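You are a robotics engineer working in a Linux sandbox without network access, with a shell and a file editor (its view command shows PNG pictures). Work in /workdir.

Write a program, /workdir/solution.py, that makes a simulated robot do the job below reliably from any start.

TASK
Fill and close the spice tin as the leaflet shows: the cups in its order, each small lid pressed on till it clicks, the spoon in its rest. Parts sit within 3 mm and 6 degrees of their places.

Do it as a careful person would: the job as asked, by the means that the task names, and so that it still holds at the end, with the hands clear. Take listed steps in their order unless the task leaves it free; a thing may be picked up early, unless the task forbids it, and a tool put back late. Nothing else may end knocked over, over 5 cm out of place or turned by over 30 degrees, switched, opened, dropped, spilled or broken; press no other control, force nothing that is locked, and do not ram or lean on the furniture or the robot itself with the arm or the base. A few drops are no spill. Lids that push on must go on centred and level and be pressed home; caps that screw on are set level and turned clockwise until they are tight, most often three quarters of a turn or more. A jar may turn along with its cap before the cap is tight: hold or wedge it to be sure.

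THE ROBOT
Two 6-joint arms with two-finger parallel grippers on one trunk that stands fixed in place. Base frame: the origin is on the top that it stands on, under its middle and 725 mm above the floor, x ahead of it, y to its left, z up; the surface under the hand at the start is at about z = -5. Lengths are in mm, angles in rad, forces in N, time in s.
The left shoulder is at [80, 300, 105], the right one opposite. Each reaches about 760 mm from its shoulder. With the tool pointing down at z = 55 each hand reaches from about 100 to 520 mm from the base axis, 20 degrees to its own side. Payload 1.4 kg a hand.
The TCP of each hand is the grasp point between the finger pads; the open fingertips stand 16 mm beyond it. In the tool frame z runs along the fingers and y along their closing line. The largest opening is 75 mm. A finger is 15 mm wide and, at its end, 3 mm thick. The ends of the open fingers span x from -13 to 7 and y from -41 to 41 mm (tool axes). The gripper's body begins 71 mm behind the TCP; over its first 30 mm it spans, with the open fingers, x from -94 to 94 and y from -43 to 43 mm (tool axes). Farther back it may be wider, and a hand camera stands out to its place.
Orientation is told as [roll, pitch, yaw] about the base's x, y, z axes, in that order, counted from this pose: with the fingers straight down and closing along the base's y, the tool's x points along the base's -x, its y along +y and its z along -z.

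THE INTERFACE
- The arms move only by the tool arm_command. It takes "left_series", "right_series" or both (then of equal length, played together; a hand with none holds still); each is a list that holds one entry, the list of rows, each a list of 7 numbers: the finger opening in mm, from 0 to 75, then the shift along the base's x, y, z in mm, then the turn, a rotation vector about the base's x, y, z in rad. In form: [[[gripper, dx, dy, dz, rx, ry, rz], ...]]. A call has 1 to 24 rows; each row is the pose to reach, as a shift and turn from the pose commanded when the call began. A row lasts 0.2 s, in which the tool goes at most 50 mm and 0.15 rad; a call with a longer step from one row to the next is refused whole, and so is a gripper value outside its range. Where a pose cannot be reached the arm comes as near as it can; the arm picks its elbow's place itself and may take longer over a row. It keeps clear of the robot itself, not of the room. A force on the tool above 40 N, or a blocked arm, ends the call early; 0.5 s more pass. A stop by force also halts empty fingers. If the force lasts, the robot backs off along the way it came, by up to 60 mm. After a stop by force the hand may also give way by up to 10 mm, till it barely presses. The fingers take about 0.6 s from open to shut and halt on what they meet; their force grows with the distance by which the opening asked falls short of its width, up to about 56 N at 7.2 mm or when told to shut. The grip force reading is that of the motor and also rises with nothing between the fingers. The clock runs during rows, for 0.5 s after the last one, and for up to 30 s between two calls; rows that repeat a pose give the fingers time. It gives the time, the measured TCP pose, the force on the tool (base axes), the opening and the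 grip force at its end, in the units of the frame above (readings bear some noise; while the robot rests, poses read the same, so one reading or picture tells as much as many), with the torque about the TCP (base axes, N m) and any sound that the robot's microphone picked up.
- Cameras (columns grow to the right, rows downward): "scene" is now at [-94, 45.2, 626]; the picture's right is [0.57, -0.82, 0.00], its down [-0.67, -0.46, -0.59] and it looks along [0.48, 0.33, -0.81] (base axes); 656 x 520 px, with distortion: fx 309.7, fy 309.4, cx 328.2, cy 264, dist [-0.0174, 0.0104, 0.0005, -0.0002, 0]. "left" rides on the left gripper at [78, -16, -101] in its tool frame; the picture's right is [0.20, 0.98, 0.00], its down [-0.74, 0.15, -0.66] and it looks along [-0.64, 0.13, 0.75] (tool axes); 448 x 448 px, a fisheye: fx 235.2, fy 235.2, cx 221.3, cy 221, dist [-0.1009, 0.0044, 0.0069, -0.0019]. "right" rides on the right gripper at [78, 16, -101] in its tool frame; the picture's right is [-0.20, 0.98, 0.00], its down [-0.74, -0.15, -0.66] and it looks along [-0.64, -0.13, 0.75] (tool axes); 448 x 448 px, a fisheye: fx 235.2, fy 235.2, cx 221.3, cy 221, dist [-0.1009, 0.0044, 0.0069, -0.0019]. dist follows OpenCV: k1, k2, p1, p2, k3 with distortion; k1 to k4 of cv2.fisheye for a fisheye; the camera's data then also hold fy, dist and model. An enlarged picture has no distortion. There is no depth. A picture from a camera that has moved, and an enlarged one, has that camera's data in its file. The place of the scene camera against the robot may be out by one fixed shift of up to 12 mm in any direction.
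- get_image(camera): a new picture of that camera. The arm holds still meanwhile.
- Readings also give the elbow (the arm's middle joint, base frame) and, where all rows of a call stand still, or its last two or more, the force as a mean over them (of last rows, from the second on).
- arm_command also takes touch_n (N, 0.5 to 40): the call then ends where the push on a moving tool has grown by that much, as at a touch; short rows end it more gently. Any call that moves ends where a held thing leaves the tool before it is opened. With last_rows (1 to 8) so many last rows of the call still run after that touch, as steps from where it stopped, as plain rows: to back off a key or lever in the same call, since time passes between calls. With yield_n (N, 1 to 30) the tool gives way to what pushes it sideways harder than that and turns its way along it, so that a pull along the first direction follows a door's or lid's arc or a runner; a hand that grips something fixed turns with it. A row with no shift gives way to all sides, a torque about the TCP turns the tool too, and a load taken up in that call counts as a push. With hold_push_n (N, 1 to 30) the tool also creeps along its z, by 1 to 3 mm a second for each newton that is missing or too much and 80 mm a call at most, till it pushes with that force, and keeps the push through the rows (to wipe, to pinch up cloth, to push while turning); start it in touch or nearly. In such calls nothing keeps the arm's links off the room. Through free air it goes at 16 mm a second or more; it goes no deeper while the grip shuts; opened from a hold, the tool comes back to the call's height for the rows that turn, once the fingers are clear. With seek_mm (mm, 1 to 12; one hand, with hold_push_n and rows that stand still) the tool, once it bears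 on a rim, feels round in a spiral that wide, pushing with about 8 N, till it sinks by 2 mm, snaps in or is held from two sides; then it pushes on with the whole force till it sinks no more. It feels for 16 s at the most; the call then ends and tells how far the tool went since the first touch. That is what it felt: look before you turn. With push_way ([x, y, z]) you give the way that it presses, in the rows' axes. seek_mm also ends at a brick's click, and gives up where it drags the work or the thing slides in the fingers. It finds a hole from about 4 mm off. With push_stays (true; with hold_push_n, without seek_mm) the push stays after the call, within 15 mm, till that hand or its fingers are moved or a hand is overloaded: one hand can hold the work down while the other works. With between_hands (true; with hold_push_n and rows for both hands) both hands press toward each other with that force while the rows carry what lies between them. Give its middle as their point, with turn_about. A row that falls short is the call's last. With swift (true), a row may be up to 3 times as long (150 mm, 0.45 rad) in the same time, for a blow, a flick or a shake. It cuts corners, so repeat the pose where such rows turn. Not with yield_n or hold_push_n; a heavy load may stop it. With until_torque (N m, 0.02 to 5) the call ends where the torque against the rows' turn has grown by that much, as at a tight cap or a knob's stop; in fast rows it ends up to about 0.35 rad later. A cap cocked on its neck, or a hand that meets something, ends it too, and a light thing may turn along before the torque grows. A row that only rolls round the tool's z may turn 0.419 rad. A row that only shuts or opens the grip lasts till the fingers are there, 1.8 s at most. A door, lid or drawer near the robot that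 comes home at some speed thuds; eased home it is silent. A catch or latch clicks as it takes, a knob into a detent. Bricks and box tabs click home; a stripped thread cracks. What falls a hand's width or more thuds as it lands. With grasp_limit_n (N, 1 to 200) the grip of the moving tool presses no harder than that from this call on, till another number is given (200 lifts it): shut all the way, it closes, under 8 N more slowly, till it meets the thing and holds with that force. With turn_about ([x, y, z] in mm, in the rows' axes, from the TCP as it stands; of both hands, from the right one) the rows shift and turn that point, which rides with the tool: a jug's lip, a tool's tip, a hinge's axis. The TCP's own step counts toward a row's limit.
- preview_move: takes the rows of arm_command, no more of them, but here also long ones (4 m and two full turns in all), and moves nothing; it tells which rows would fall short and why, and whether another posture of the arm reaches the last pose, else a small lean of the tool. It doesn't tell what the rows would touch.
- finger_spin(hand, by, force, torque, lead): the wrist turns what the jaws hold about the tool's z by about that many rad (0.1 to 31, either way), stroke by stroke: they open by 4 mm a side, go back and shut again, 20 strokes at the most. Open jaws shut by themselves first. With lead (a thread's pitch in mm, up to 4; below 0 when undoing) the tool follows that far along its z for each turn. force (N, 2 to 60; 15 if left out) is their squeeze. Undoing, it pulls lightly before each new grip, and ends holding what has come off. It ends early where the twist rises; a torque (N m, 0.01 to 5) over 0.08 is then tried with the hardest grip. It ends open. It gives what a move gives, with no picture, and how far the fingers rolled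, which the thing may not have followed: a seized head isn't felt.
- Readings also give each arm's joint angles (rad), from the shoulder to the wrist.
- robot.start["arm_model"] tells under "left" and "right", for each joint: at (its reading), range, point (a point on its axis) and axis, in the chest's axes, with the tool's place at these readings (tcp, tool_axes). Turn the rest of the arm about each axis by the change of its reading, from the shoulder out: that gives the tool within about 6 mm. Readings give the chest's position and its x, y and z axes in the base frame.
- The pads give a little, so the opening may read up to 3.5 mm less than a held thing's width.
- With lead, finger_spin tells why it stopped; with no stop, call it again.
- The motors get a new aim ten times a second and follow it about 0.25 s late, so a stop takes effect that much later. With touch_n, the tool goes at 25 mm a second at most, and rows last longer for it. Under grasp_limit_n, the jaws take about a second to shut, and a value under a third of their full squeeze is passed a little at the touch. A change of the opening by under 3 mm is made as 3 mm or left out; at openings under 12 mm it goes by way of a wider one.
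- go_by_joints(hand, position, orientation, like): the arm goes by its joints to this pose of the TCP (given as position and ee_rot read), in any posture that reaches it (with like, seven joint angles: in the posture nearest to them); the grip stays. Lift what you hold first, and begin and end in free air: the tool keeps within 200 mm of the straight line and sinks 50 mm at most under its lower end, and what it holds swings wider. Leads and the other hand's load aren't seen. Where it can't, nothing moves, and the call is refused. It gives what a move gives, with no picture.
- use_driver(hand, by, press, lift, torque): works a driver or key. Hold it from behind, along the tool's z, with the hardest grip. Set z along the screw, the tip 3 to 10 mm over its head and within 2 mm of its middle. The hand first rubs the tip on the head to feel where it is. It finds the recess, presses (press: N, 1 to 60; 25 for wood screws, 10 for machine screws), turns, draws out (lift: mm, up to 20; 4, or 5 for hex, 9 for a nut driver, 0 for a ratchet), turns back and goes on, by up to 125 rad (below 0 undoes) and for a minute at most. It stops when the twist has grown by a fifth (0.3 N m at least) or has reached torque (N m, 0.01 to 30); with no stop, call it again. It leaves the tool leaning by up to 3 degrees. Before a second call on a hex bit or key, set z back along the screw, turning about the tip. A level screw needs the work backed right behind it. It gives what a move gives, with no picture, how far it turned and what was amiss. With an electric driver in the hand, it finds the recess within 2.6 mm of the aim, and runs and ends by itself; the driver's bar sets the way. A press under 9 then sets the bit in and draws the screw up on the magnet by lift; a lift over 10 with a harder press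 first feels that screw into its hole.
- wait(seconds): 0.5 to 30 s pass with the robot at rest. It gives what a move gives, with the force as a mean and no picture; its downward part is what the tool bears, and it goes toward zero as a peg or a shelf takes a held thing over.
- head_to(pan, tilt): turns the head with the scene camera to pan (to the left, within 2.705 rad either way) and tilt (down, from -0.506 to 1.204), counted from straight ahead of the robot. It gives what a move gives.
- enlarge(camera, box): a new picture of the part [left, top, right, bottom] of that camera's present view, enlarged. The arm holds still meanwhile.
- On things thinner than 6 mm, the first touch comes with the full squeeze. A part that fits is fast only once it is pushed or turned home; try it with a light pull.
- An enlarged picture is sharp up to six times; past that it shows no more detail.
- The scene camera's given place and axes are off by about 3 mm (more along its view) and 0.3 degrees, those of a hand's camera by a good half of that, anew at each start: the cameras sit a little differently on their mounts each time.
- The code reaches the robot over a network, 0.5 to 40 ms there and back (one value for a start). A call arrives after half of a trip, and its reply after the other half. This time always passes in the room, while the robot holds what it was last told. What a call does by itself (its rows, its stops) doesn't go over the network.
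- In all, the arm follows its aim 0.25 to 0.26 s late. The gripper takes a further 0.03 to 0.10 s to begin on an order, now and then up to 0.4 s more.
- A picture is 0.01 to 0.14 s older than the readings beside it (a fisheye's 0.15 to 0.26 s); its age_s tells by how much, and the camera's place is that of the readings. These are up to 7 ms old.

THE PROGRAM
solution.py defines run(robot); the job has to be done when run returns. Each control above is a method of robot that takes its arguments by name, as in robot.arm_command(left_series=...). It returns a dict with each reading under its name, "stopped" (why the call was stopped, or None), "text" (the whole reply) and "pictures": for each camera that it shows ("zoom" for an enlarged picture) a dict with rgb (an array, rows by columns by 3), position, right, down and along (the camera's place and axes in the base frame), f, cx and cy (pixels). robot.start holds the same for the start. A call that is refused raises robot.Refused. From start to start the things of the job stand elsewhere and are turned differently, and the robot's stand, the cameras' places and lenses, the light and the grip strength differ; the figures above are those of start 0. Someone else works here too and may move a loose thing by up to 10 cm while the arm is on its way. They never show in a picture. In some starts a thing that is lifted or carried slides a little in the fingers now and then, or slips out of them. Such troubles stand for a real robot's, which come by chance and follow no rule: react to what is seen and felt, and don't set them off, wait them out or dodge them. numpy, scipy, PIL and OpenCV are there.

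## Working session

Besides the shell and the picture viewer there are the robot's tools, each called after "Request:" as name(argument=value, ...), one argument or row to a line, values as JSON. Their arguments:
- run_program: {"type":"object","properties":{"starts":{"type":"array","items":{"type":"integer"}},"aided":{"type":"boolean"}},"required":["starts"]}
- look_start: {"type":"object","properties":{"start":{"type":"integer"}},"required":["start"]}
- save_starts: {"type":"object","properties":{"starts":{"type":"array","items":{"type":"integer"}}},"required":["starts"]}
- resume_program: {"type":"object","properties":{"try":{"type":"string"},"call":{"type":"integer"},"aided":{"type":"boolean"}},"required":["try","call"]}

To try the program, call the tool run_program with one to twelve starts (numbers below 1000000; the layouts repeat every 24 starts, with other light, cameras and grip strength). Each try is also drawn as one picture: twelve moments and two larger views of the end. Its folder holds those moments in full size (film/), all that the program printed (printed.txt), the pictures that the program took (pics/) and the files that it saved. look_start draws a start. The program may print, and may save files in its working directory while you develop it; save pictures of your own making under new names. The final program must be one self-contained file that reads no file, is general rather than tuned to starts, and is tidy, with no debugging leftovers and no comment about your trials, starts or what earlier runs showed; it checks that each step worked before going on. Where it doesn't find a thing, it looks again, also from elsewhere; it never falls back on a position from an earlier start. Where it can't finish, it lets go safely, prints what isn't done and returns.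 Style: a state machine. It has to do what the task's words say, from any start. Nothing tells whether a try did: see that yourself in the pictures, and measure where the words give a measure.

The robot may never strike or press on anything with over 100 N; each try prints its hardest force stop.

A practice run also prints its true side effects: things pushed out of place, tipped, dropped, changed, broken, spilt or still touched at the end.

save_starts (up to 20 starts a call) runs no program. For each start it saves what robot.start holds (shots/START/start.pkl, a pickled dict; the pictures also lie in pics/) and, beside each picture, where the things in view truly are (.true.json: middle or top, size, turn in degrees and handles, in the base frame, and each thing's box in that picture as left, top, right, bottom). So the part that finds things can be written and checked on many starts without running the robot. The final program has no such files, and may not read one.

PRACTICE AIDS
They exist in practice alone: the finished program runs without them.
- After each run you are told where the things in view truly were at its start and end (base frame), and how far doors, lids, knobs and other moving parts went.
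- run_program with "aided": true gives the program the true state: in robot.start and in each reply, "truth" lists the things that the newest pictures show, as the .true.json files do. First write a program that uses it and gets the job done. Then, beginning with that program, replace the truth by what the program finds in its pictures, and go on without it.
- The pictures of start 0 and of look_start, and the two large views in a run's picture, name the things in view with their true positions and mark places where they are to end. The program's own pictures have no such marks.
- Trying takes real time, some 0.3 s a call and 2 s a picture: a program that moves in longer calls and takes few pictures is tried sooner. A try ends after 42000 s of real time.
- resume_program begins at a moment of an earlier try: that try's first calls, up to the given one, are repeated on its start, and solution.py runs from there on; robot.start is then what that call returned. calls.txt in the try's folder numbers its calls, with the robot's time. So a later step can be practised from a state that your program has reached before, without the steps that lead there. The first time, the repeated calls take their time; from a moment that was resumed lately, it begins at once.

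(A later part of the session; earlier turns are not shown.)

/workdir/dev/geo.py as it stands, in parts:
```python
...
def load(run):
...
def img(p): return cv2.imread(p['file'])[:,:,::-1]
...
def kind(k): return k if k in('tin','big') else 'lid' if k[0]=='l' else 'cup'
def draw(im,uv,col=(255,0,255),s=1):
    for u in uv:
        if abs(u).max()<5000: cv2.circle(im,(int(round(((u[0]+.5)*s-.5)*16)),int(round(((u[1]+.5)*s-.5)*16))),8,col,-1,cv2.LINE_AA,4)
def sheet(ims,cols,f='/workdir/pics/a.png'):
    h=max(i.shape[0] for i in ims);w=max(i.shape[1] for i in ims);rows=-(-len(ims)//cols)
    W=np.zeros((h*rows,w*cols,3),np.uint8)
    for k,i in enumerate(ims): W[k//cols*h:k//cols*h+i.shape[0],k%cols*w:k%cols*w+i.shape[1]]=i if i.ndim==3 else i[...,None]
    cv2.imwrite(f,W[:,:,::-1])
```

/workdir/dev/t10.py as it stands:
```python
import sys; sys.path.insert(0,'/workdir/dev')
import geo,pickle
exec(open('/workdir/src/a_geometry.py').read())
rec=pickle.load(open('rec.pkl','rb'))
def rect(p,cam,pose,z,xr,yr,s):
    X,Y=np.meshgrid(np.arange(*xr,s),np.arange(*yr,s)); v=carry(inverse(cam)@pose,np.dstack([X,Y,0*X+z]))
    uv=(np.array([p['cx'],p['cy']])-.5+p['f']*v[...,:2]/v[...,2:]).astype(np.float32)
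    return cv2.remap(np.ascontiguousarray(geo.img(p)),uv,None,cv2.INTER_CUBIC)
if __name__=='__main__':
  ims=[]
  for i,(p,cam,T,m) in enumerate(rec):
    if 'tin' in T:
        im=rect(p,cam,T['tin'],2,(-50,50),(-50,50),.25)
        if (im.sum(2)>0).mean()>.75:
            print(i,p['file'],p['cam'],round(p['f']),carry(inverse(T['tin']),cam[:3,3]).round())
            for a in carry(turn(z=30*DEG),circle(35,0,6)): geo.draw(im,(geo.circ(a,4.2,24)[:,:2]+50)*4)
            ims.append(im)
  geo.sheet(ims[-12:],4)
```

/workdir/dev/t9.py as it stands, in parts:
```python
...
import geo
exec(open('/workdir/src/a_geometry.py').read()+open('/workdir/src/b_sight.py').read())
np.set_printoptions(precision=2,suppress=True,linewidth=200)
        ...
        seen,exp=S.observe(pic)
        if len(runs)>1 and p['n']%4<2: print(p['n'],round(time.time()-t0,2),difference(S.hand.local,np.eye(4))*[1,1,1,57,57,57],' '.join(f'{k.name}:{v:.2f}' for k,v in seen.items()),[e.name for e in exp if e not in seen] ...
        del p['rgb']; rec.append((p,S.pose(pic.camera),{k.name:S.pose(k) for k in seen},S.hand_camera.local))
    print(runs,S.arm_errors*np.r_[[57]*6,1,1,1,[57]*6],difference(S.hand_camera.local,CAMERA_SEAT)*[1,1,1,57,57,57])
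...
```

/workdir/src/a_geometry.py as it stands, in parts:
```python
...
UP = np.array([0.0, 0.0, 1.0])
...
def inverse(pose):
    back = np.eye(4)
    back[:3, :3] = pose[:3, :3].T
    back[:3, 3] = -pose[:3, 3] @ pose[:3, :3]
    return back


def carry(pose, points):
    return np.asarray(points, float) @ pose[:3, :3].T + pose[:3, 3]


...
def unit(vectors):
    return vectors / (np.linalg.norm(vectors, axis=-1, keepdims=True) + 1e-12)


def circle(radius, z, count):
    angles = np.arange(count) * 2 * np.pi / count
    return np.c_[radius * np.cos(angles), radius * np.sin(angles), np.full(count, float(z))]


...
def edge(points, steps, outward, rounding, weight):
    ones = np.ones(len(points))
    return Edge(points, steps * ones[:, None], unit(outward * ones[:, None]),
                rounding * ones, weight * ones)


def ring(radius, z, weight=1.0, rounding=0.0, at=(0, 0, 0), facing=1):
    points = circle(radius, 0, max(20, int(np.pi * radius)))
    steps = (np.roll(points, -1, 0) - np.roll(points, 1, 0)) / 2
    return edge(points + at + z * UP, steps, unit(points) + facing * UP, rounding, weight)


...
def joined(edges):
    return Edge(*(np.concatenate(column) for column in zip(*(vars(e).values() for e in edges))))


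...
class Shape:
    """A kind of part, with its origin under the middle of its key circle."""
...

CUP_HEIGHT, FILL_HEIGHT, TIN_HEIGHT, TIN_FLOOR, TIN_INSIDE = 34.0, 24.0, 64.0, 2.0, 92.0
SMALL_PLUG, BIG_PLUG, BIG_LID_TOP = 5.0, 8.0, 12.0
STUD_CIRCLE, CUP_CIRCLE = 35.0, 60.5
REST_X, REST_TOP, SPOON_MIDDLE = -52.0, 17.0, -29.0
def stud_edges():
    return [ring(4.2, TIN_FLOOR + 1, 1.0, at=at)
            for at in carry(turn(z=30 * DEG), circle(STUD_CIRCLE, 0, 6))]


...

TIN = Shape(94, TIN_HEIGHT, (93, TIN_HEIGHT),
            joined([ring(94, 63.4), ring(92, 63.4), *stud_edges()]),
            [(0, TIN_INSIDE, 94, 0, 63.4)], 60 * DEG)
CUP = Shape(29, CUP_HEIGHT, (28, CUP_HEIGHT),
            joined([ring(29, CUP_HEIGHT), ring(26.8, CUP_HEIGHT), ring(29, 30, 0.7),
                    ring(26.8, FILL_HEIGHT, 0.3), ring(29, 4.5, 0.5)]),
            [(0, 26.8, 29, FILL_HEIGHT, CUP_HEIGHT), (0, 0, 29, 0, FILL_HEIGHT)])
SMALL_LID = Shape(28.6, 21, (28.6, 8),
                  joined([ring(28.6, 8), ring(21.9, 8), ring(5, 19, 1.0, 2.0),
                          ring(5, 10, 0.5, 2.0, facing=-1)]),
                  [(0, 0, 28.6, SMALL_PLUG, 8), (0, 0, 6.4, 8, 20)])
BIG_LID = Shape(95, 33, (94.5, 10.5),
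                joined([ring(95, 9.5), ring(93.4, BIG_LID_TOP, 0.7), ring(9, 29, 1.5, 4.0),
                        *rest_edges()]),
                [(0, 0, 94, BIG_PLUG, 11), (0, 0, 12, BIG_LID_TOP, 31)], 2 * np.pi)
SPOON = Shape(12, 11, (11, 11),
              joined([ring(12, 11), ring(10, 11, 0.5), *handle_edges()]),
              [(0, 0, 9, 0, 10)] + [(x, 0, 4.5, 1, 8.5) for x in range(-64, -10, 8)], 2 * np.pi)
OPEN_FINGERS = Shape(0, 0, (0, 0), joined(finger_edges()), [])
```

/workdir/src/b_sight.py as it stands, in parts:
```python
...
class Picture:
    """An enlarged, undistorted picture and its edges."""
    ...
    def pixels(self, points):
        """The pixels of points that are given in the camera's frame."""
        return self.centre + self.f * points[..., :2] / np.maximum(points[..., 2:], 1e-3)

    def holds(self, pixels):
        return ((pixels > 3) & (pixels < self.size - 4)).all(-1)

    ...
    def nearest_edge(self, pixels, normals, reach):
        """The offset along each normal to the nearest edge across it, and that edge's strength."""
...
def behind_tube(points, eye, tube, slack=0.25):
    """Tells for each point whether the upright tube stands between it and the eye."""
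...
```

View /workdir/pics/leaflet.png

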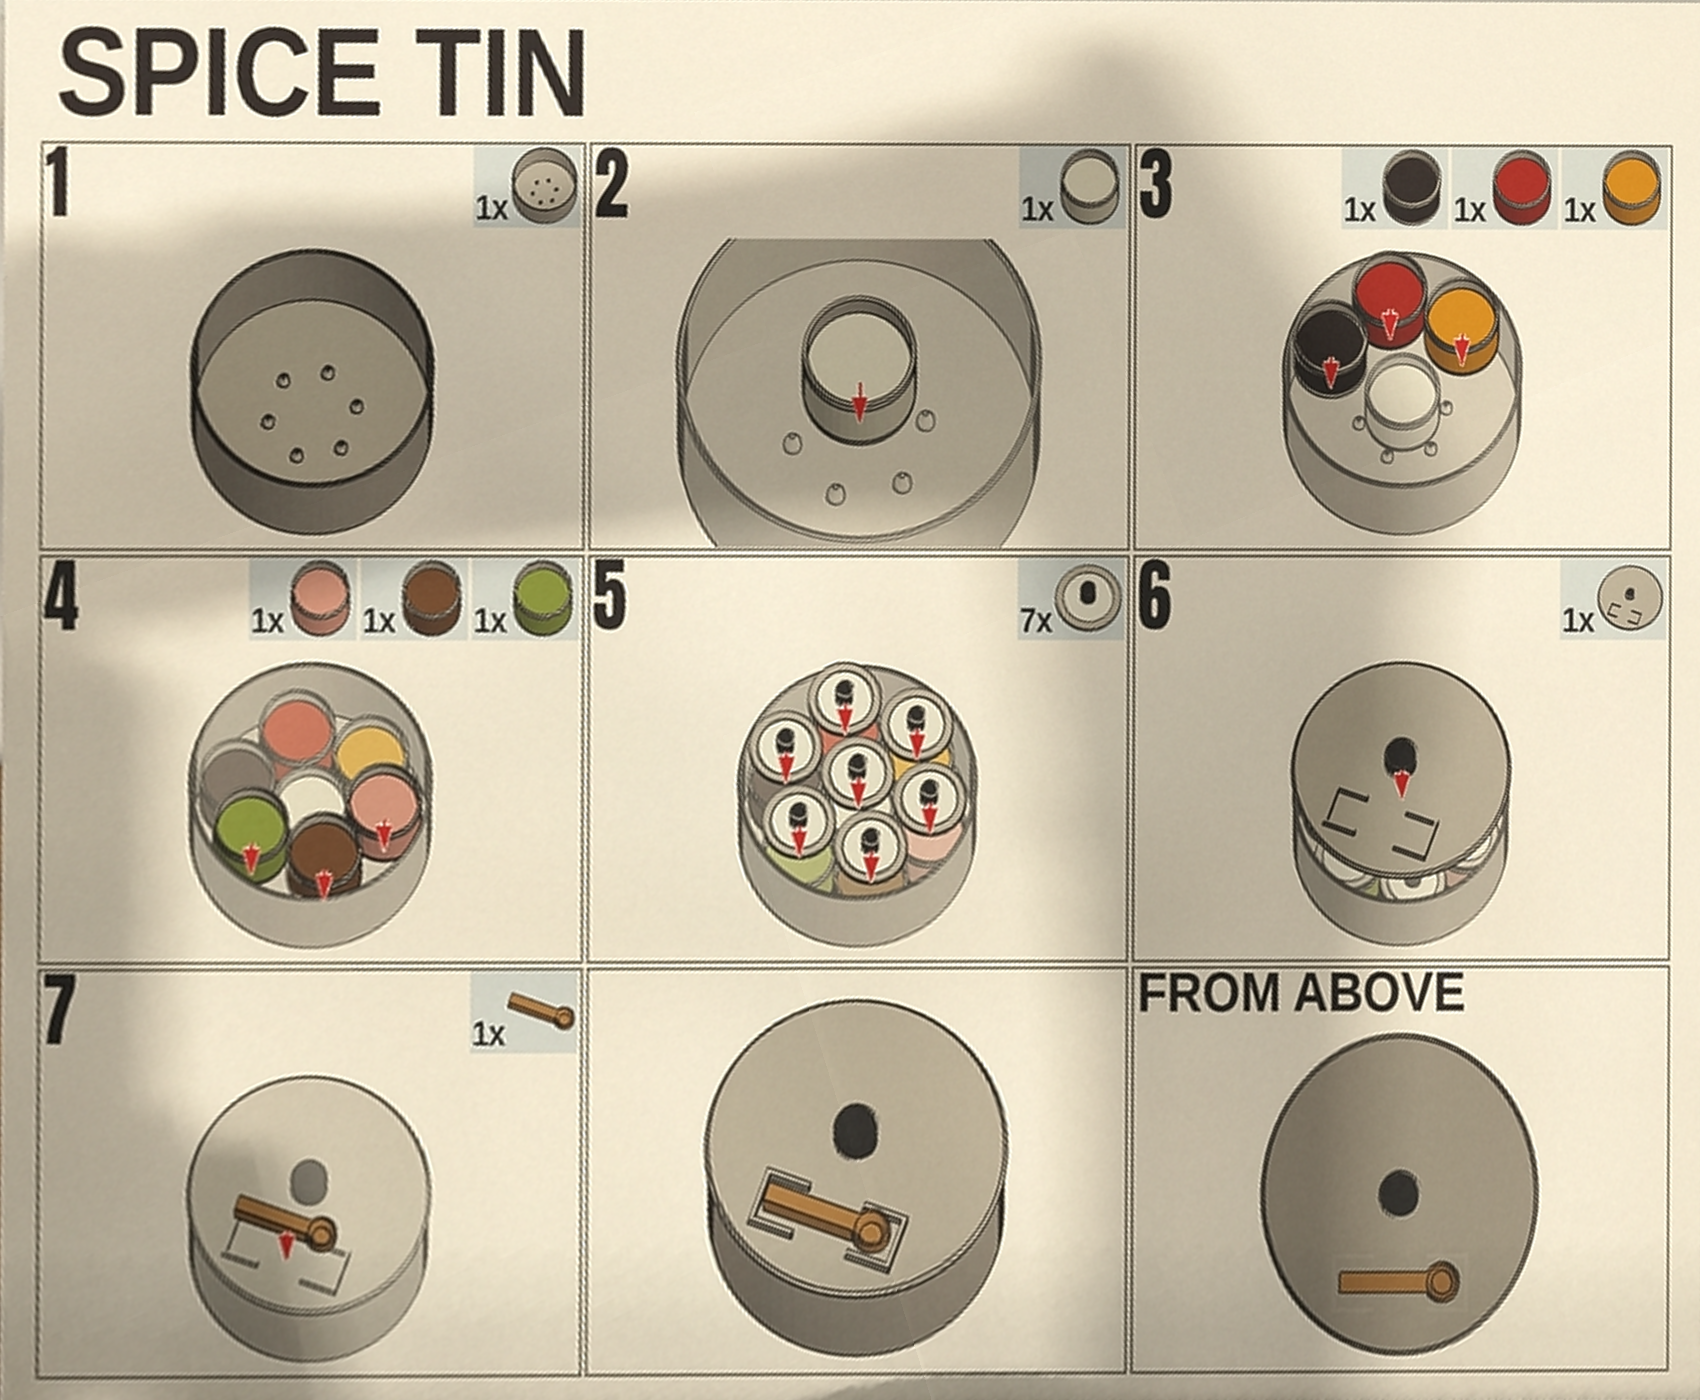

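```bash
cd /workdir && export OMP_NUM_THREADS=1 OPENBLAS_NUM_THREADS=1
sed -i 's/for at in carry(turn(z=30 \* DEG), circle(STUD_CIRCLE, 0, 6))\]/for at in circle(STUD_CIRCLE, 0, 6)]/' src/a_geometry.py && cd dev && python3 t9.py && cat > t12.py <<'E'
# fit shape parameters to recorded pictures with poses fixed
from t10 import *
exec(open('/workdir/src/b_sight.py').read())
np.set_printoptions(precision=2,suppress=True,linewidth=200)
PICS={}
def pic(i):
    if i not in PICS:
        p=dict(rec[i][0]); p['rgb']=geo.img(p); q=Picture(p,None); del q.distances,q.lab,q.rgb; PICS[i]=q
    return PICS[i]
def proj(q,T,e):
    side=unit(np.cross(e.steps,inverse(T)[:3,3]-e.points)); fa=(side*e.outward).sum(1)
    P=e.points+(e.rounding*np.sign(fa))[:,None]*side
    u=q.pixels(carry(T,P)); a=unit(q.pixels(carry(T,P+.05*e.steps))-u)
    return u,a[:,::-1]*(1,-1),((e.rounding==0)|(abs(fa)>.7))&q.holds(u),P
def fitp(kind,shape,fn,x,minscale=0.8,which=None):
    x=np.array(x,float)
    for reach in (1.2,1,.8,.7,.6,.6):
        A=np.eye(len(x))*1e-1;b=0*x;n=m=0
        for i,(p,cam,T,_) in enumerate(rec):
            if which and not which(p): continue
            for k,t in T.items():
                if (k if k=='spoon' else geo.kind(k))!=kind: continue
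                t=inverse(cam)@t; sc=p['f']/t[2,3]
                if sc<minscale: continue
                q=pic(i); u,nn,ok,P=proj(q,t,fn(*x))
                for tb in shape.tubes: ok&=~behind_tube(P,inverse(t)[:3,3],tb,.6)
                if ok.sum()<3: continue
                J=np.stack([((proj(q,t,fn(*(x+d)))[0]-u)*nn).sum(1)/1e-4 for d in np.eye(len(x))*1e-4],1)[ok]
                r=max(reach*sc,1.5); off,st=q.nearest_edge(u[ok],nn[ok],r); w=np.clip(1-(off/r)**2,0,1)**2
                A+=J.T@(J*w[:,None]); b+=J.T@(w*off); n+=len(w); m+=(abs(off)<max(1.2,.3*sc)).sum()
        x+=np.linalg.solve(A,b)
    print(kind,x,'match',round(m/n,2),n)
    return x
def rg(r,z,n=60,rounding=0,at=(0,0,0),facing=1):
    points = circle(r, 0, n); steps = (np.roll(points, -1, 0) - np.roll(points, 1, 0)) / 2
    return edge(points + at + z * UP, steps, unit(points) + facing * UP, rounding, 1)
if __name__=='__main__':
    for z in (2,4): fitp('tin',TIN,lambda c,r,z:joined([rg(r,z,20,at=a) for a in circle(c,0,6)]),[35,4.2,z])
    for r,z in ((94,63.4),(92,63.4),(93,64),(92,2),(94,0),(91,63)): fitp('tin',TIN,rg,[r,z])
    for r,z in ((29,34),(26.8,34),(29,30),(26.8,24),(29,4.5),(26.8,30)): fitp('cup',CUP,rg,[r,z])
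    for r,z in ((28.6,8),(21.9,8),(28.6,5)): fitp('lid',SMALL_LID,rg,[r,z])
    fitp('lid',SMALL_LID,lambda r,z:rg(r,z,20,2),[5,19]); fitp('lid',SMALL_LID,lambda r,z:rg(r,z,20,2,facing=-1),[5,10])
    for r,z in ((95,9.5),(93.4,12)): fitp('big',BIG_LID,rg,[r,z])
    fitp('big',BIG_LID,lambda r,z:rg(r,z,20,4),[9,29]);fitp('big',BIG_LID,lambda r,z:rg(r,z,20,4,facing=-1),[9,18])
    for r,z in ((12,11),(10,11)): fitp('spoon',SPOON,rg,[r,z])
E
python3 t12.py
```

```text
['005_start8'] [-0.34  0.17  0.81 -2.45 -1.35 -1.79 -7.02  1.17 -1.13  0.02 -1.19  0.08  0.45 -0.12 -0.09] [ 1.74 -2.54 -0.63  0.09 -0.21 -0.08]
['005_start1'] [ 0.08  0.95 -0.14 -1.86 -0.21 -1.04 -7.81 -0.24 -6.72 -0.03 -1.13  0.24  0.21 -0.2  -0.19] [-1.61  0.16 -0.5   0.04  0.03 -0.02]
60 0.18 [0. 0. 0. 0. 0. 0.] tin:0.78 black:0.96 brown:0.96 pink:0.79 l1:0.97 []
61 0.14 [0. 0. 0. 0. 0. 0.] tin:0.71 black:0.98 brown:0.97 pink:0.87 green:0.89 spoon:0.79 []
64 0.13 [0. 0. 0. 0. 0. 0.] big:0.86 l1:0.97 l2:1.00 l3:1.00 l4:0.99 l5:0.99 l6:1.00 []
65 0.11 [0. 0. 0. 0. 0. 0.] big:0.85 l3:1.00 l5:1.00 []
53 0.12 [-0.28 -1.77  0.11 -0.1   0.05 -0.11] yellow:0.94 white:0.76 red:0.72 pink:0.95 green:0.75 spoon:0.83 []
49 0.13 [ 0.14 -0.44  0.03 -0.01  0.13 -0.13] black:0.95 yellow:0.90 white:0.70 red:0.70 brown:0.90 pink:0.74 green:0.74 []
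45 0.14 [ 0.05 -0.04 -0.13  0.02 -0.09 -0.03] tin:0.79 big:0.79 l0:1.00 l1:0.95 l2:1.00 l3:0.99 l4:1.00 l5:1.00 []
41 0.12 [ 0.28 -0.08 -0.13 -0.17  0.08 -0.08] l2:1.00 l4:0.99 l5:0.91 l6:0.91 []
37 0.13 [-0.02  0.05  0.21 -0.13 -0.13 -0.03] big:0.70 l0:1.00 l1:0.86 l2:1.00 l3:0.97 l4:1.00 l5:0.99 []
33 0.1 [-0.78 -0.76  0.32  0.29 -0.24  0.26] tin:0.79 brown:0.68 l0:0.99 l1:0.98 []
29 0.1 [-0.58 -0.78  0.33  0.22 -0.23  0.17] tin:0.80 brown:0.70 l0:0.98 l1:0.98 []
25 0.1 [-0.46 -0.33  0.32  0.21 -0.31  0.24] tin:0.75 brown:0.75 l0:0.99 l1:0.98 []
21 0.1 [-0.57 -1.11  0.26  0.18 -0.13  0.04] tin:0.82 brown:0.79 l0:0.98 l1:0.98 []
17 0.1 [-0.37 -1.07  0.31  0.22 -0.16  0.02] tin:0.79 brown:0.73 l0:0.98 l1:0.98 []
13 0.1 [-0.22  0.26  0.51  0.21 -0.19  0.27] tin:0.80 brown:0.79 l0:0.96 l1:0.98 []
9 0.1 [-0.56  0.31 -0.32  0.03 -0.01 -0.15] tin:0.74 black:0.79 brown:0.75 l1:1.00 []
5 0.1 [-0.16 -0.92  0.54  0.19 -0.11 -0.04] tin:0.75 brown:0.81 l0:0.98 l1:0.98 []
4 0.04 [-0.45 -0.06  0.14  0.01 -0.05  0.02]  []
5 0.09 [ 2.4  -0.24  0.26 -0.55  0.3   0.08] tin:1.00 black:0.92 brown:0.95 pink:0.83 []
16 0.04 [ 0.06 -0.04  0.09 -0.03 -0.02  0.01]  []
['005_start0', '006_start0'] [-0.53 -0.03  0.75  2.78 -2.07  3.44 14.07  2.92 -5.79  0.35 -0.77  0.13  0.87  0.23  0.24] [-0.25  0.36  0.17 -0.13 -0.07  0.05]
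tin [34.85  4.52  3.85] match 0.61 7602
tin [34.76  4.72  4.55] match 0.64 7600
tin [93.79 63.83] match 0.81 3532
tin [92.17 62.83] match 0.73 3547
tin [93.19 64.8 ] match 0.68 3533
tin [91.37  5.2 ] match 0.6 3169
tin [93.41 -1.38] match 0.36 1460
tin [91.45 63.68] match 0.65 3549
cup [29.   34.02] match 0.79 10747
cup [26.82 34.08] match 0.89 10766
cup [29.24 30.23] match 0.82 6638
cup [26.95 23.4 ] match 0.6 5872
cup [29.24  5.14] match 0.79 6104
cup [26.54 28.86] match 0.47 6722
lid [28.62  8.06] match 0.99 10269
lid [21.93  8.21] match 0.93 10518
lid [28.62  8.06] match 0.99 10269
lid [ 4.8  19.28] match 0.94 1666
lid [4.7  8.61] match 0.99 1827
big [95.13  9.48] match 0.8 1334
big [93.23 11.96] match 0.78 1319
big [10.05 27.66] match 0.29 196
big [ 9.77 20.73] match 0.55 196
spoon [12.11 11.02] match 0.85 1020
spoon [ 9.93 11.17] match 0.69 1020
```

```bash
cd /workdir && python3 - <<'E'
import cv2,sys
sys.path.insert(0,'dev'); import geo
def c(f,b):
    im=cv2.imread('runs/006_start0/pics/'+f+'_zoom.png')[b[1]:b[1]+b[2],b[0]:b[0]+b[2],::-1]; return cv2.resize(im,(400,400),interpolation=cv2.INTER_CUBIC)
geo.sheet([c('007',(70,100,80)),c('007',(180,190,80)),c('007',(355,5,80)),c('004',(220,368,80)),c('004',(200,90,100)),c('006',(200,280,80)),c('005',(140,50,80)),c('011',(300,200,148))],4)
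E
```

```text
(no output)
```

View /workdir/pics/a.png

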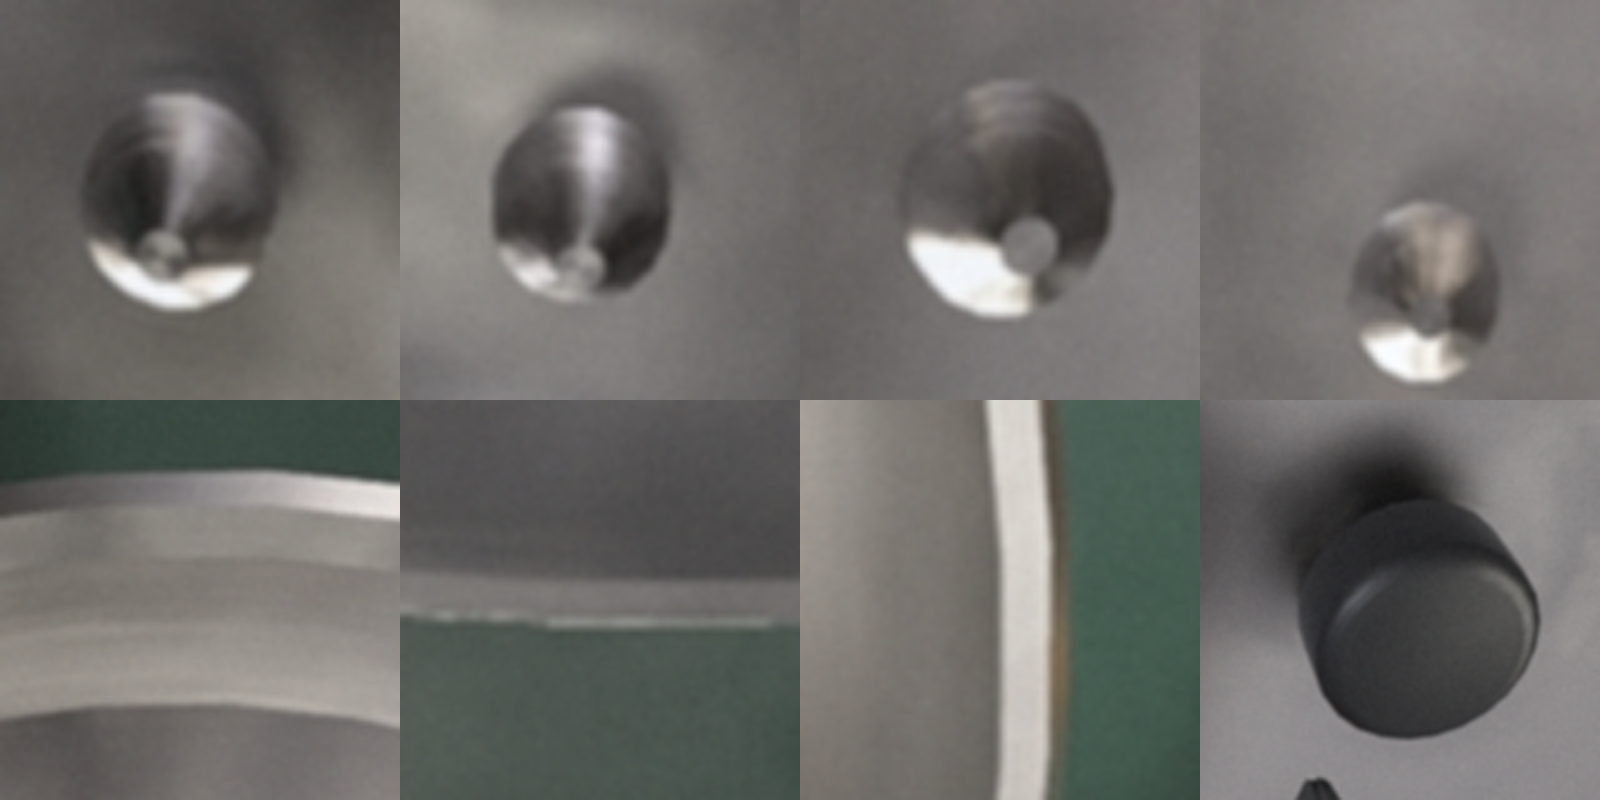

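```bash
cd /workdir/dev && export OMP_NUM_THREADS=1 OPENBLAS_NUM_THREADS=1 && cat > t13.py <<'E'
# epipolar-like plot: for each azimuth & view, profile of intensity vs radius at height z0, sorted by view slope
from t10 import *
import sys
def plot(name,r0,z0,dr=6,minsc=1.4):
    rows=[]
    rr=np.arange(r0-dr,r0+dr,dr/150)
    for p,cam,T,_ in rec:
        for k,t in T.items():
            if (k if k=='spoon' else geo.kind(k))!=name: continue
            t=inverse(cam)@t; eye=inverse(t)[:3,3]; im=None
            for a in np.arange(72)*np.pi/36:
                d=np.array([np.cos(a),np.sin(a),0]); P=rr[:,None]*d+z0*UP; v=carry(t,P)
                if v[:,2].min()<10: continue
                uv=(np.array([p['cx'],p['cy']])-.5+p['f']*v[:,:2]/v[:,2:]).astype(np.float32)
                if np.linalg.norm(uv[0]-uv[-1])/2/dr<minsc or uv.min()<0 or uv.max()>447: continue
                if im is None: im=np.ascontiguousarray(geo.img(p)).astype(np.float32)
                pr=cv2.remap(im,uv[None],None,cv2.INTER_CUBIC)[0]
                g=np.linalg.norm(np.gradient(cv2.GaussianBlur(pr[None],(0,0),3)[0],axis=0),axis=1)
                rows.append(((eye@d-r0)/(eye[2]-z0),g/(g.max()+.3)))
    out=np.zeros((60,len(rr)));n=np.zeros(60)
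    for s,g in rows:
        i=int((s+1.5)/.05)
        if 0<=i<60: out[i]+=g;n[i]+=1
    out=(out/np.maximum(n,1)[:,None]); out=(out/(out.max(1,keepdims=True)+1e-6)*255).astype(np.uint8)
    out=cv2.cvtColor(cv2.resize(out,(len(rr),600),interpolation=cv2.INTER_NEAREST),cv2.COLOR_GRAY2RGB)
    for r in range(int(np.ceil(rr[0])),int(rr[-1])+1):
        x=int((r-rr[0])/(rr[1]-rr[0])); out[::10,x]=(255,0,0)
        if r%2==0: cv2.putText(out,str(r),(x-8,12),0,.4,(255,255,0))
    out[[100,300,500],::4]=(0,255,0)
    return out
geo.sheet([plot('tin',92,64),plot('tin',91,3,minsc=.9),plot('cup',27,34),plot('big',94,12,minsc=1),plot('lid',26,8)],5)
E
python3 t13.py
```

```text
(no output)
```

View /workdir/pics/a.png

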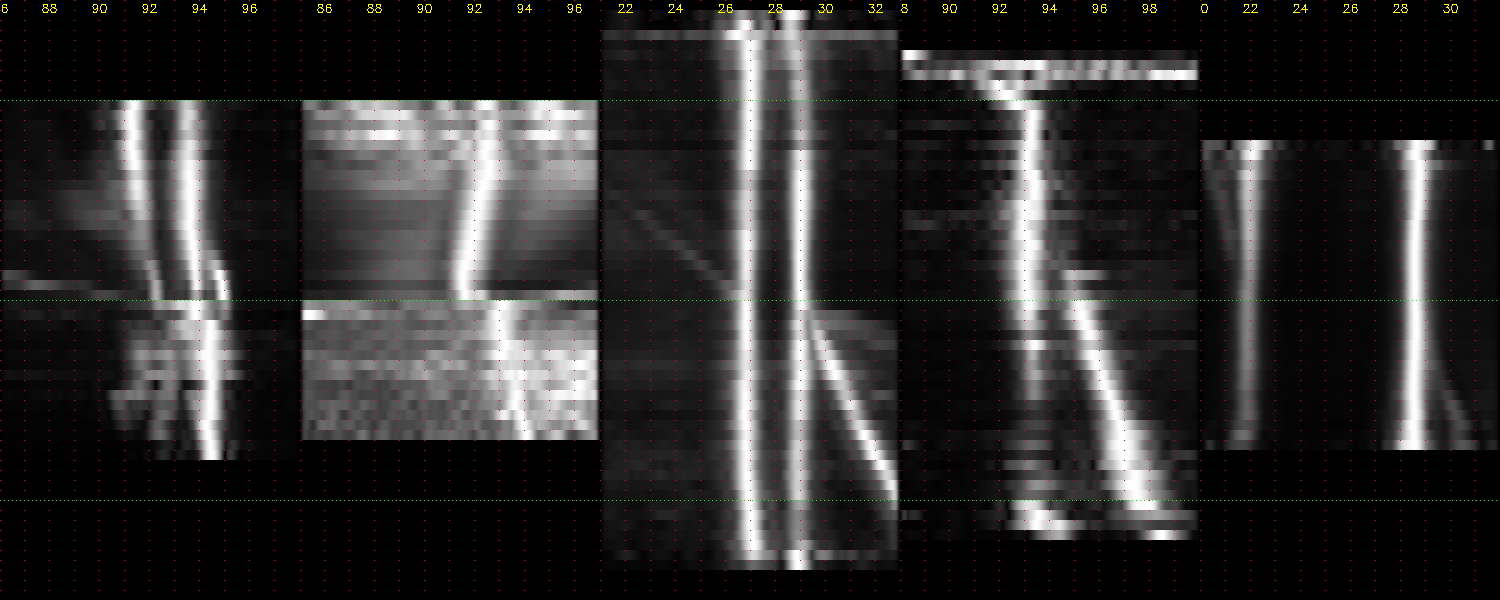

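```bash
cd /workdir/dev && export OMP_NUM_THREADS=1 OPENBLAS_NUM_THREADS=1 && sed -e "s/^rec=\[\]/rec=[]; TIN.edges.weight*=0/" -e "s/for k in seen},/for k in list(seen)+(S.parts[:1] if {'l1','brown'}<={k.name for k in seen} else [])},/" -e "s/if len(runs)>1 and p\['n'\]%4<2/if 0/" t9.py > t9b.py && python3 t9b.py && python3 t13.py && python3 t12.py | head -8
```

```text
['005_start8'] [-0.3   0.26  0.23 -1.85 -1.36 -1.76 -6.96  1.42 -3.25  0.01 -1.12  0.06  0.3  -0.03 -0.03] [ 2.27 -2.12 -0.84  0.06 -0.18 -0.08]
['005_start1'] [ 0.11  0.65 -0.06 -1.74 -0.1  -0.98 -7.98 -0.42 -7.4  -0.01 -1.08  0.2   0.36 -0.11 -0.12] [-0.25  0.53 -0.61 -0.02  0.15  0.02]
['005_start0', '006_start0'] [-0.47 -0.01  0.6   2.94 -2.04  3.42 14.24  2.95 -6.61  0.34 -0.62  0.18  0.76  0.35  0.3 ] [ 0.06  0.52  0.54 -0.19 -0.04  0.06]
tin [34.59  4.4   4.19] match 0.6 5640
tin [34.45  4.66  5.15] match 0.66 5640
tin [93.65 63.39] match 0.72 2739
tin [91.18 63.14] match 0.74 2748
tin [92.48 64.74] match 0.78 2742
tin [90.74  5.61] match 0.68 2585
tin [94.82  1.25] match 0.32 219
tin [91.   63.42] match 0.78 2749Traceback (most recent call last):
  File "/workdir/dev/t12.py", line 40, in <module>
    for r,z in ((29,34),(26.8,34),(29,30),(26.8,24),(29,4.5),(26.8,30)): fitp('cup',CUP,rg,[r,z])
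                                                                         ~~~~^^^^^^^^^^^^^^^^^^^^
  File "/workdir/dev/t12.py", line 32, in fitp
    print(kind,x,'match',round(m/n,2),n)
                               ~^~
ZeroDivisionError: division by zero
```

View /workdir/pics/a.png

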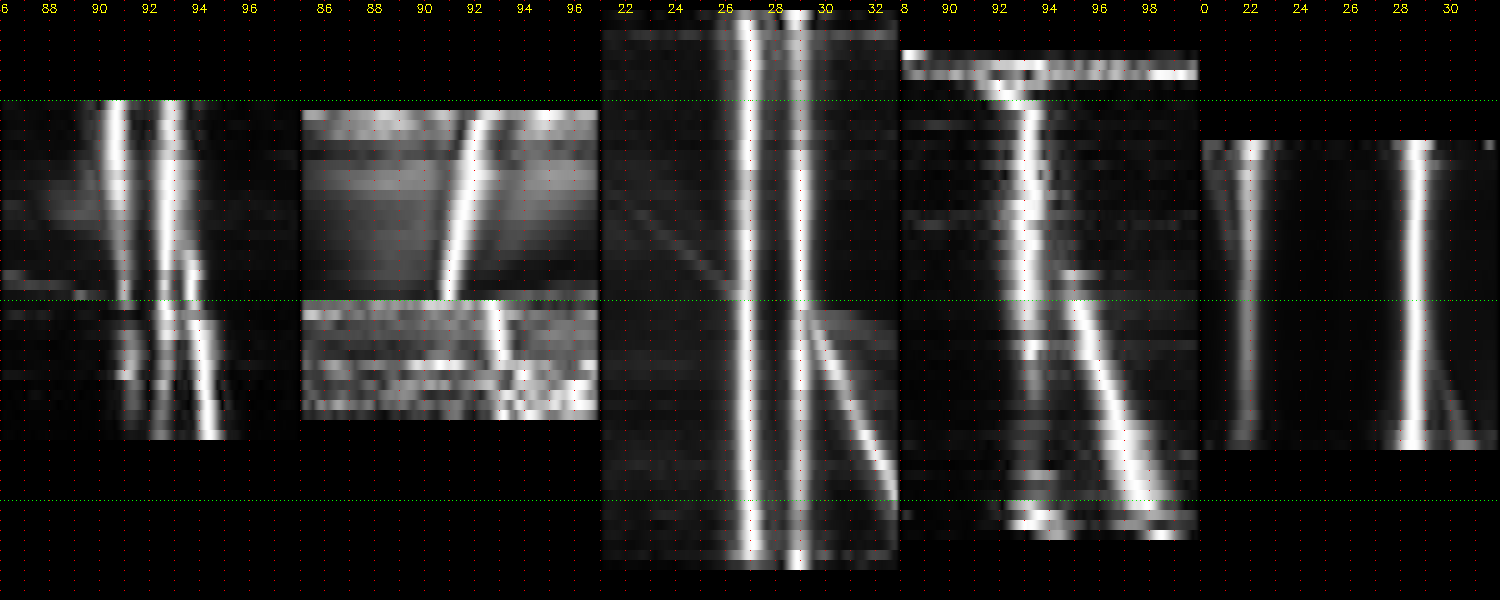

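```bash
cd /workdir && export OMP_NUM_THREADS=1 OPENBLAS_NUM_THREADS=1 && python3 - <<'E'
s=open('src/a_geometry.py').read()
s=s.replace("34.0, 24.0, 64.0, 2.0, 92.0","34.0, 24.0, 64.0, 4.0, 91.0").replace("35.0, 60.5","34.64, 60.0")
s=s.replace("ring(4.2, TIN_FLOOR + 1, 1.0, at=at)\n            for","ring(4.6, TIN_FLOOR + 1, 0.6, at=at) for")
s=s.replace("joined([ring(94, 63.4), ring(92, 63.4), *stud_edges()]),\n            [(0, TIN_INSIDE, 94, 0, 63.4)]","joined([ring(94, 62.8, 0.7), ring(92.8, TIN_HEIGHT), ring(TIN_INSIDE, TIN_HEIGHT),\n                    ring(TIN_INSIDE, TIN_FLOOR, 0.3), *stud_edges()]),\n            [(0, TIN_INSIDE, 93.2, 0, TIN_HEIGHT)]").replace("(93, TIN_HEIGHT)","(92.5, TIN_HEIGHT)")
s=s.replace("ring(29, 4.5, 0.5)","ring(29, 5, 0.5)").replace("ring(5, 19, 1.0, 2.0)","ring(4.8, 19.2, 1.0, 2.0)").replace("ring(5, 10, 0.5, 2.0, facing=-1)","ring(4.7, 8.8, 0.5, 2.0, facing=-1)")
open('src/a_geometry.py','w').write(s)
E
cd dev && sed -i -e "s/if len(runs)>1 and p\['n'\]%4<2/if '006' in p['file']/" t9.py && python3 t9.py && python3 t12.py | head -8; cat > t14.py <<'E'
from t12 import *
SH={'tin':TIN,'big':BIG_LID,'cup':CUP,'lid':SMALL_LID,'spoon':SPOON}
def over(i,s=2,crop=None):
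    p,cam,T,seat=rec[i]; im=cv2.resize(np.ascontiguousarray(geo.img(p)),None,fx=s,fy=s,interpolation=cv2.INTER_CUBIC)
    for k,t in T.items():
        u,n,ok,P=proj(pic(i),inverse(cam)@t,SH[k if k=='spoon' else geo.kind(k)].edges); geo.draw(im,u[ok],s=s)
        if k==crop: c=(u.mean(0)*s).astype(int)
    if p['cam']=='left': u,n,ok,P=proj(pic(i),inverse(seat),OPEN_FINGERS.edges); geo.draw(im,u[ok],(0,255,0),s=s)
    if crop: im=cv2.getRectSubPix(im,(448,448),(float(c[0]),float(c[1])))
    return im
if __name__=='__main__':
  ii=[i for i,r in enumerate(rec) if '006_start0' in r[0]['file'] and 'big' in r[2]]
  sp=[i for i,r in enumerate(rec) if 'spoon' in r[2]]; print(sp)
  a=[over(i) for i in ii[:2]]; b=[over(i,5 if rec[i][0]['cam']=='left' else 3,'spoon') for i in sp[::max(1,len(sp)//4)][:4]]
  cv2.imwrite('/workdir/pics/a.png',np.vstack([np.hstack(a),np.hstack(b)])[:,:,::-1])
E
python3 t14.py
```

```text
['005_start8'] [-0.29  0.35  0.19 -1.84 -1.35 -1.75 -6.79  1.37 -3.04  0.02 -1.07  0.07  0.22 -0.05 -0.04] [ 1.98 -2.18 -0.78  0.06 -0.22 -0.08]
5 0.1 [-0.07 -0.36 -0.02 -0.04 -0.03 -0.07] tin:0.87 brown:0.80 l0:1.00 l1:0.99 []
['005_start1'] [ 0.14  0.71 -0.06 -1.78 -0.1  -0.98 -8.1  -0.39 -7.32 -0.03 -1.22  0.22  0.37 -0.17 -0.14] [-0.57  0.5  -0.71 -0.03  0.12  0.02]
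4 0.07 [ 2.49 -1.29  0.05 -0.29  0.25  0.07] tin:0.85 []
5 0.08 [ 2.74 -0.91  0.35 -0.32  0.27  0.3 ] tin:0.89 brown:0.97 pink:0.89 []
6 0.04 [ 2.32 -0.77  0.3  -0.27  0.23  0.25]  []
7 0.04 [ 1.97 -0.65  0.25 -0.23  0.19  0.21]  []
10 0.14 [-0.62 -1.01  1.1  -0.09  0.02  0.58] big:0.81 l5:1.00 []
11 0.06 [-0.65 -0.36  1.46 -0.16  0.04  0.88] big:0.79 []
16 0.04 [-0.12 -0.06  0.26 -0.03  0.01  0.16]  []
19 0.04 [-0.1  -0.05  0.22 -0.02  0.01  0.13]  []
23 0.09 [-0.77  0.27  3.53 -0.18  0.11  0.05] black:0.96 yellow:0.90 brown:0.97 pink:0.99 []
['005_start0', '006_start0'] [-0.42  0.1   0.61  2.93 -1.91  3.57 14.53  3.34 -6.45  0.24 -0.71  0.16  0.52  0.36  0.29] [-0.19  0.32  0.57 -0.22 -0.02  0.05]
tin [34.63  4.45  4.19] match 0.61 7575
tin [34.55  4.68  4.95] match 0.67 7574
tin [93.86 63.14] match 0.74 3524
[1, 2, 7, 8, 9, 11, 35, 36, 40, 41, 42, 43, 69, 70, 74, 75, 76, 77, 79]Traceback (most recent call last):
  File "/workdir/dev/t12.py", line 39, in <module>
    for r,z in ((94,63.4),(92,63.4),(93,64),(92,2),(94,0),(91,63)): fitp('tin',TIN,rg,[r,z])
                                                                    ~~~~^^^^^^^^^^^^^^^^^^^^
  File "/workdir/dev/t12.py", line 32, in fitp
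    print(kind,x,'match',round(m/n,2),n)
                               ~^~
ZeroDivisionError: division by zero
```

View /workdir/pics/a.png

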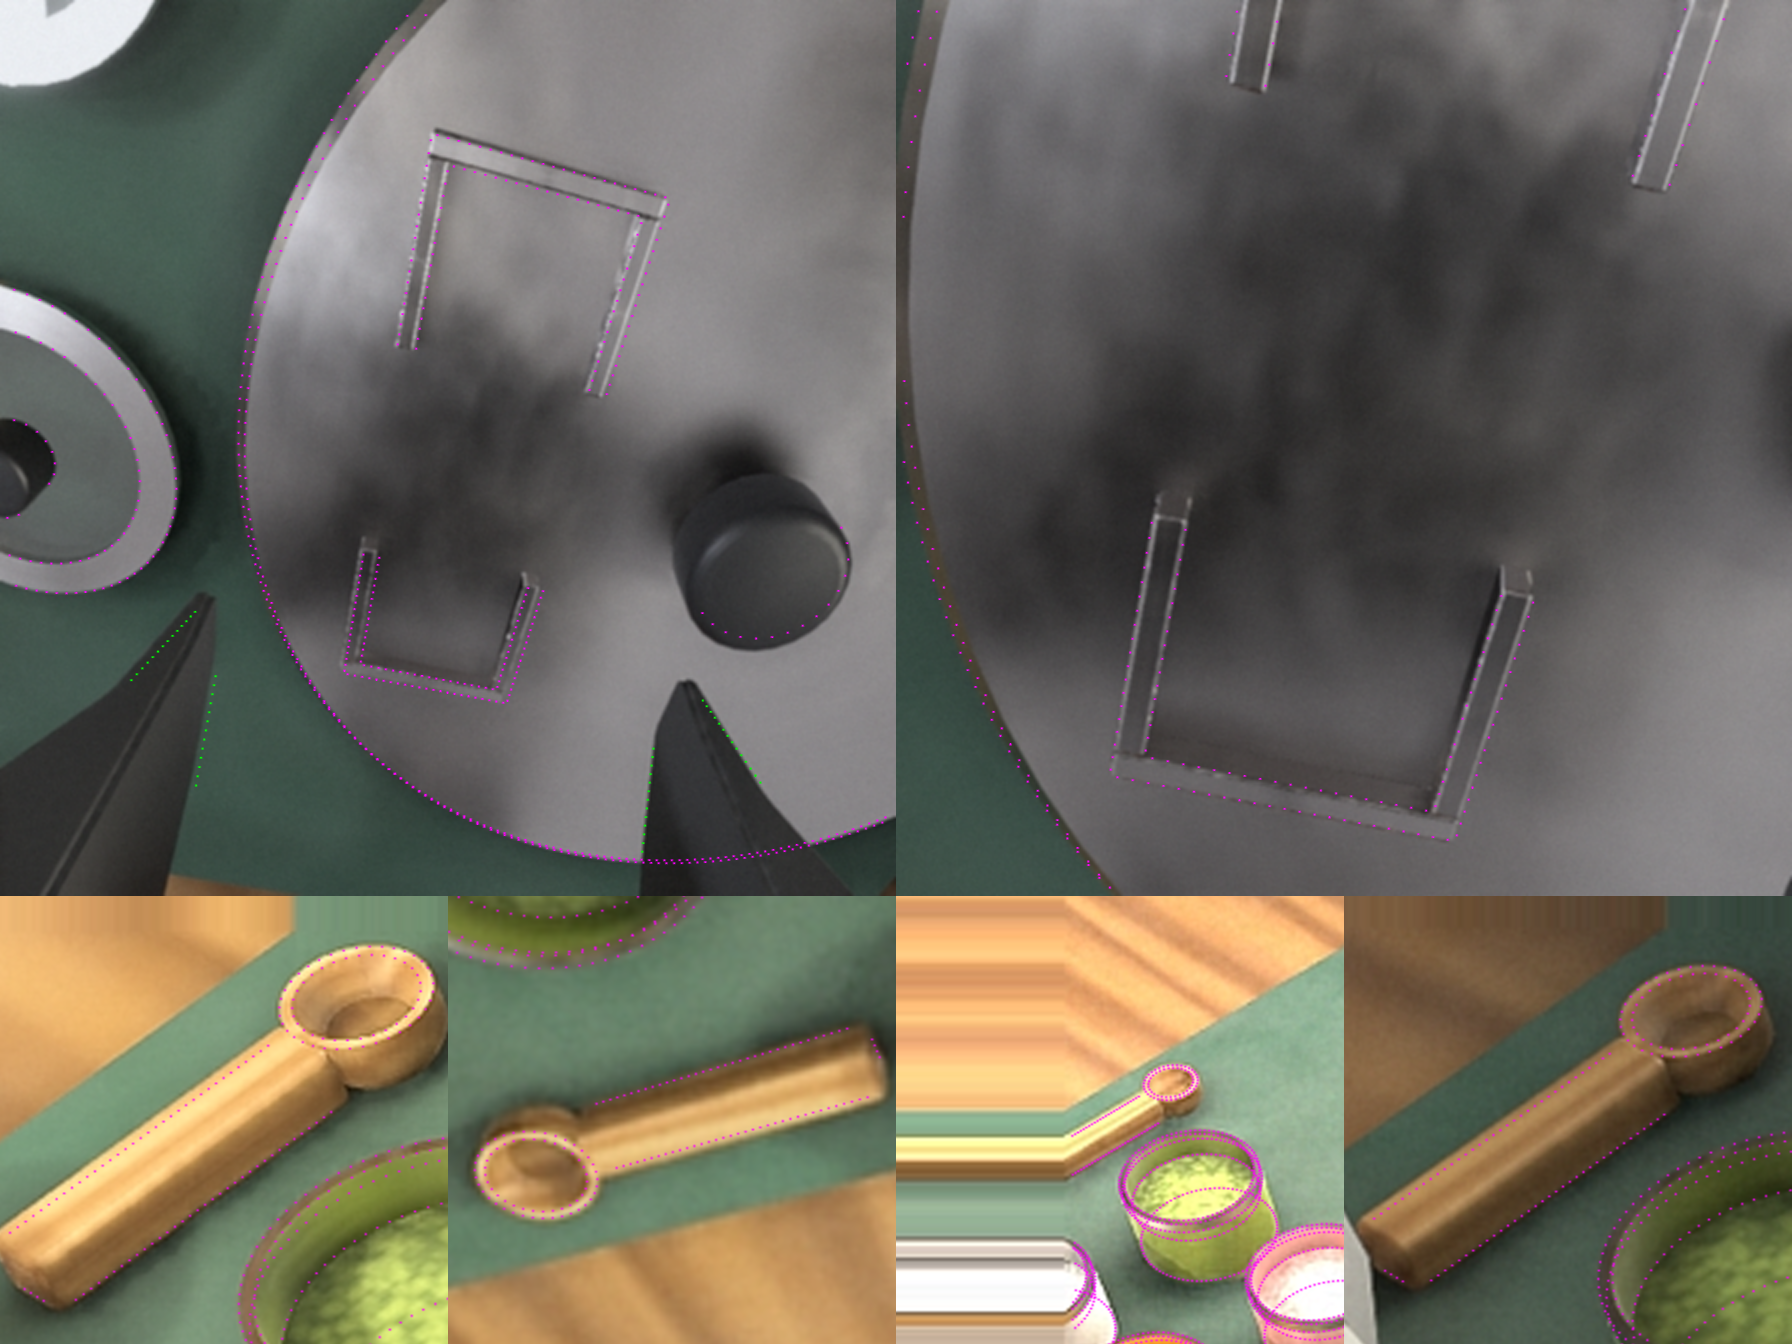

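```bash
cd /workdir/dev && export OMP_NUM_THREADS=1 OPENBLAS_NUM_THREADS=1 && sed -e "s/^rec=\[\]/rec=[]; BIG_LID.edges.weight[np.hypot(*BIG_LID.edges.points[:,:2].T)<90]=0; SPOON.edges.weight[SPOON.edges.rounding>0]*=.01/" -e "s/if '006' in p\['file'\]/if 0/" t9.py > t9b.py && python3 t9b.py && sed -i 's/for reach in (1.2,1,.8,.7,.6,.6)/for reach in R/; s/minscale=0.8,which=None/minscale=0.8,which=None,R=(1.2,1,.8,.7,.6,.6)/' t12.py && cat > t15.py <<'E'
from t12 import *
NO=Shape(0,0,0,0,[])
R=(3,2.5,2,1.5,1,1,.8,.6)
for rr in (2,3,4): fitp('big',NO,lambda r,z:rg(r,z,30,rr),[13-rr,34-rr],R=R)
for rr in (2,3): fitp('big',NO,lambda r,z:rg(r,z,30,rr,facing=-1),[13-rr,20+rr],R=R)
def rest(x0,top,w,l,t):
    edges=[]
    for end, (wide, long) in product((-1, 1), ((w, l), (w+t, l+t))):
        path = [(x0 + x, end * y, top) for x, y in ((-wide, 18), (-wide, long), (wide, long), (wide, 18))]
        for a,b in zip(path,path[1:]):
            sp=np.subtract(b,a); edges.append(edge(a+np.outer(np.arange(15)+.5,sp/15),sp/15,UP,0,1))
    return joined(edges)
for top in (15,16,17): fitp('big',NO,rest,[-52,top,14.5,44,3],minscale=1.2)
def handle(w,lo,hi,e,r=2.5):
    edges=[]
    def ln(a,b,o): sp=np.subtract(b,a); return edge(a+np.outer(np.arange(15)+.5,sp/15),sp/15,np.array(o,float),r,1)
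    for rise,z in ((-1,lo+r),(1,hi-r)):
        edges+=[ln((-66,(w-r)*s,z),(-15,(w-r)*s,z),(0,s,rise)) for s in (-1,1)]+[ln((e+r,-3,z),(e+r,3,z),(-1,0,rise))]
    return joined(edges)
for r in (2,3,4): fitp('spoon',NO,lambda *a:handle(*a,r),[6.5,0,11,-70],R=R)
E
python3 t15.py; python3 - <<'E'
import json
for t in json.load(open('/workdir/shots/0/pics/000_scene.true.json')):
    if any(k in str(t) for k in ('spoon','big','tin')): print(t)
E
```

```text
['005_start8'] [-0.31  0.37  0.17 -1.83 -1.37 -1.77 -6.8   1.38 -3.11  0.02 -1.08  0.07  0.19 -0.05 -0.04] [ 1.93 -2.24 -0.76  0.07 -0.22 -0.08]
['005_start1'] [ 0.15  0.72 -0.08 -1.77 -0.08 -0.97 -8.13 -0.41 -7.34 -0.03 -1.21  0.22  0.36 -0.17 -0.15] [-0.58  0.56 -0.72 -0.04  0.12  0.02]
['005_start0', '006_start0'] [-0.45  0.17  0.41  3.09 -2.03  3.49 14.36  3.09 -6.9   0.32 -0.63  0.15  0.56  0.35  0.28] [-0.28  0.64  0.44 -0.19 -0.1   0.05]
big [11.77 32.05] match 0.71 298
big [10.82 31.67] match 0.72 292
big [ 9.88 31.26] match 0.72 288
big [11.69 20.01] match 0.58 305
big [10.73 20.37] match 0.58 306
big [-52.17  16.04  14.99  44.37   2.18] match 0.68 1362
big [-52.12  16.16  14.98  44.37   2.15] match 0.69 1362
big [-52.3   16.91  14.74  44.25   2.57] match 0.65 1362
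spoon [  5.44  -0.22  11.45 -69.95] match 0.92 689
spoon [  5.67  -0.57  11.79 -70.15] match 0.91 689
spoon [  5.94  -0.88  12.1  -70.36] match 0.91 689
```

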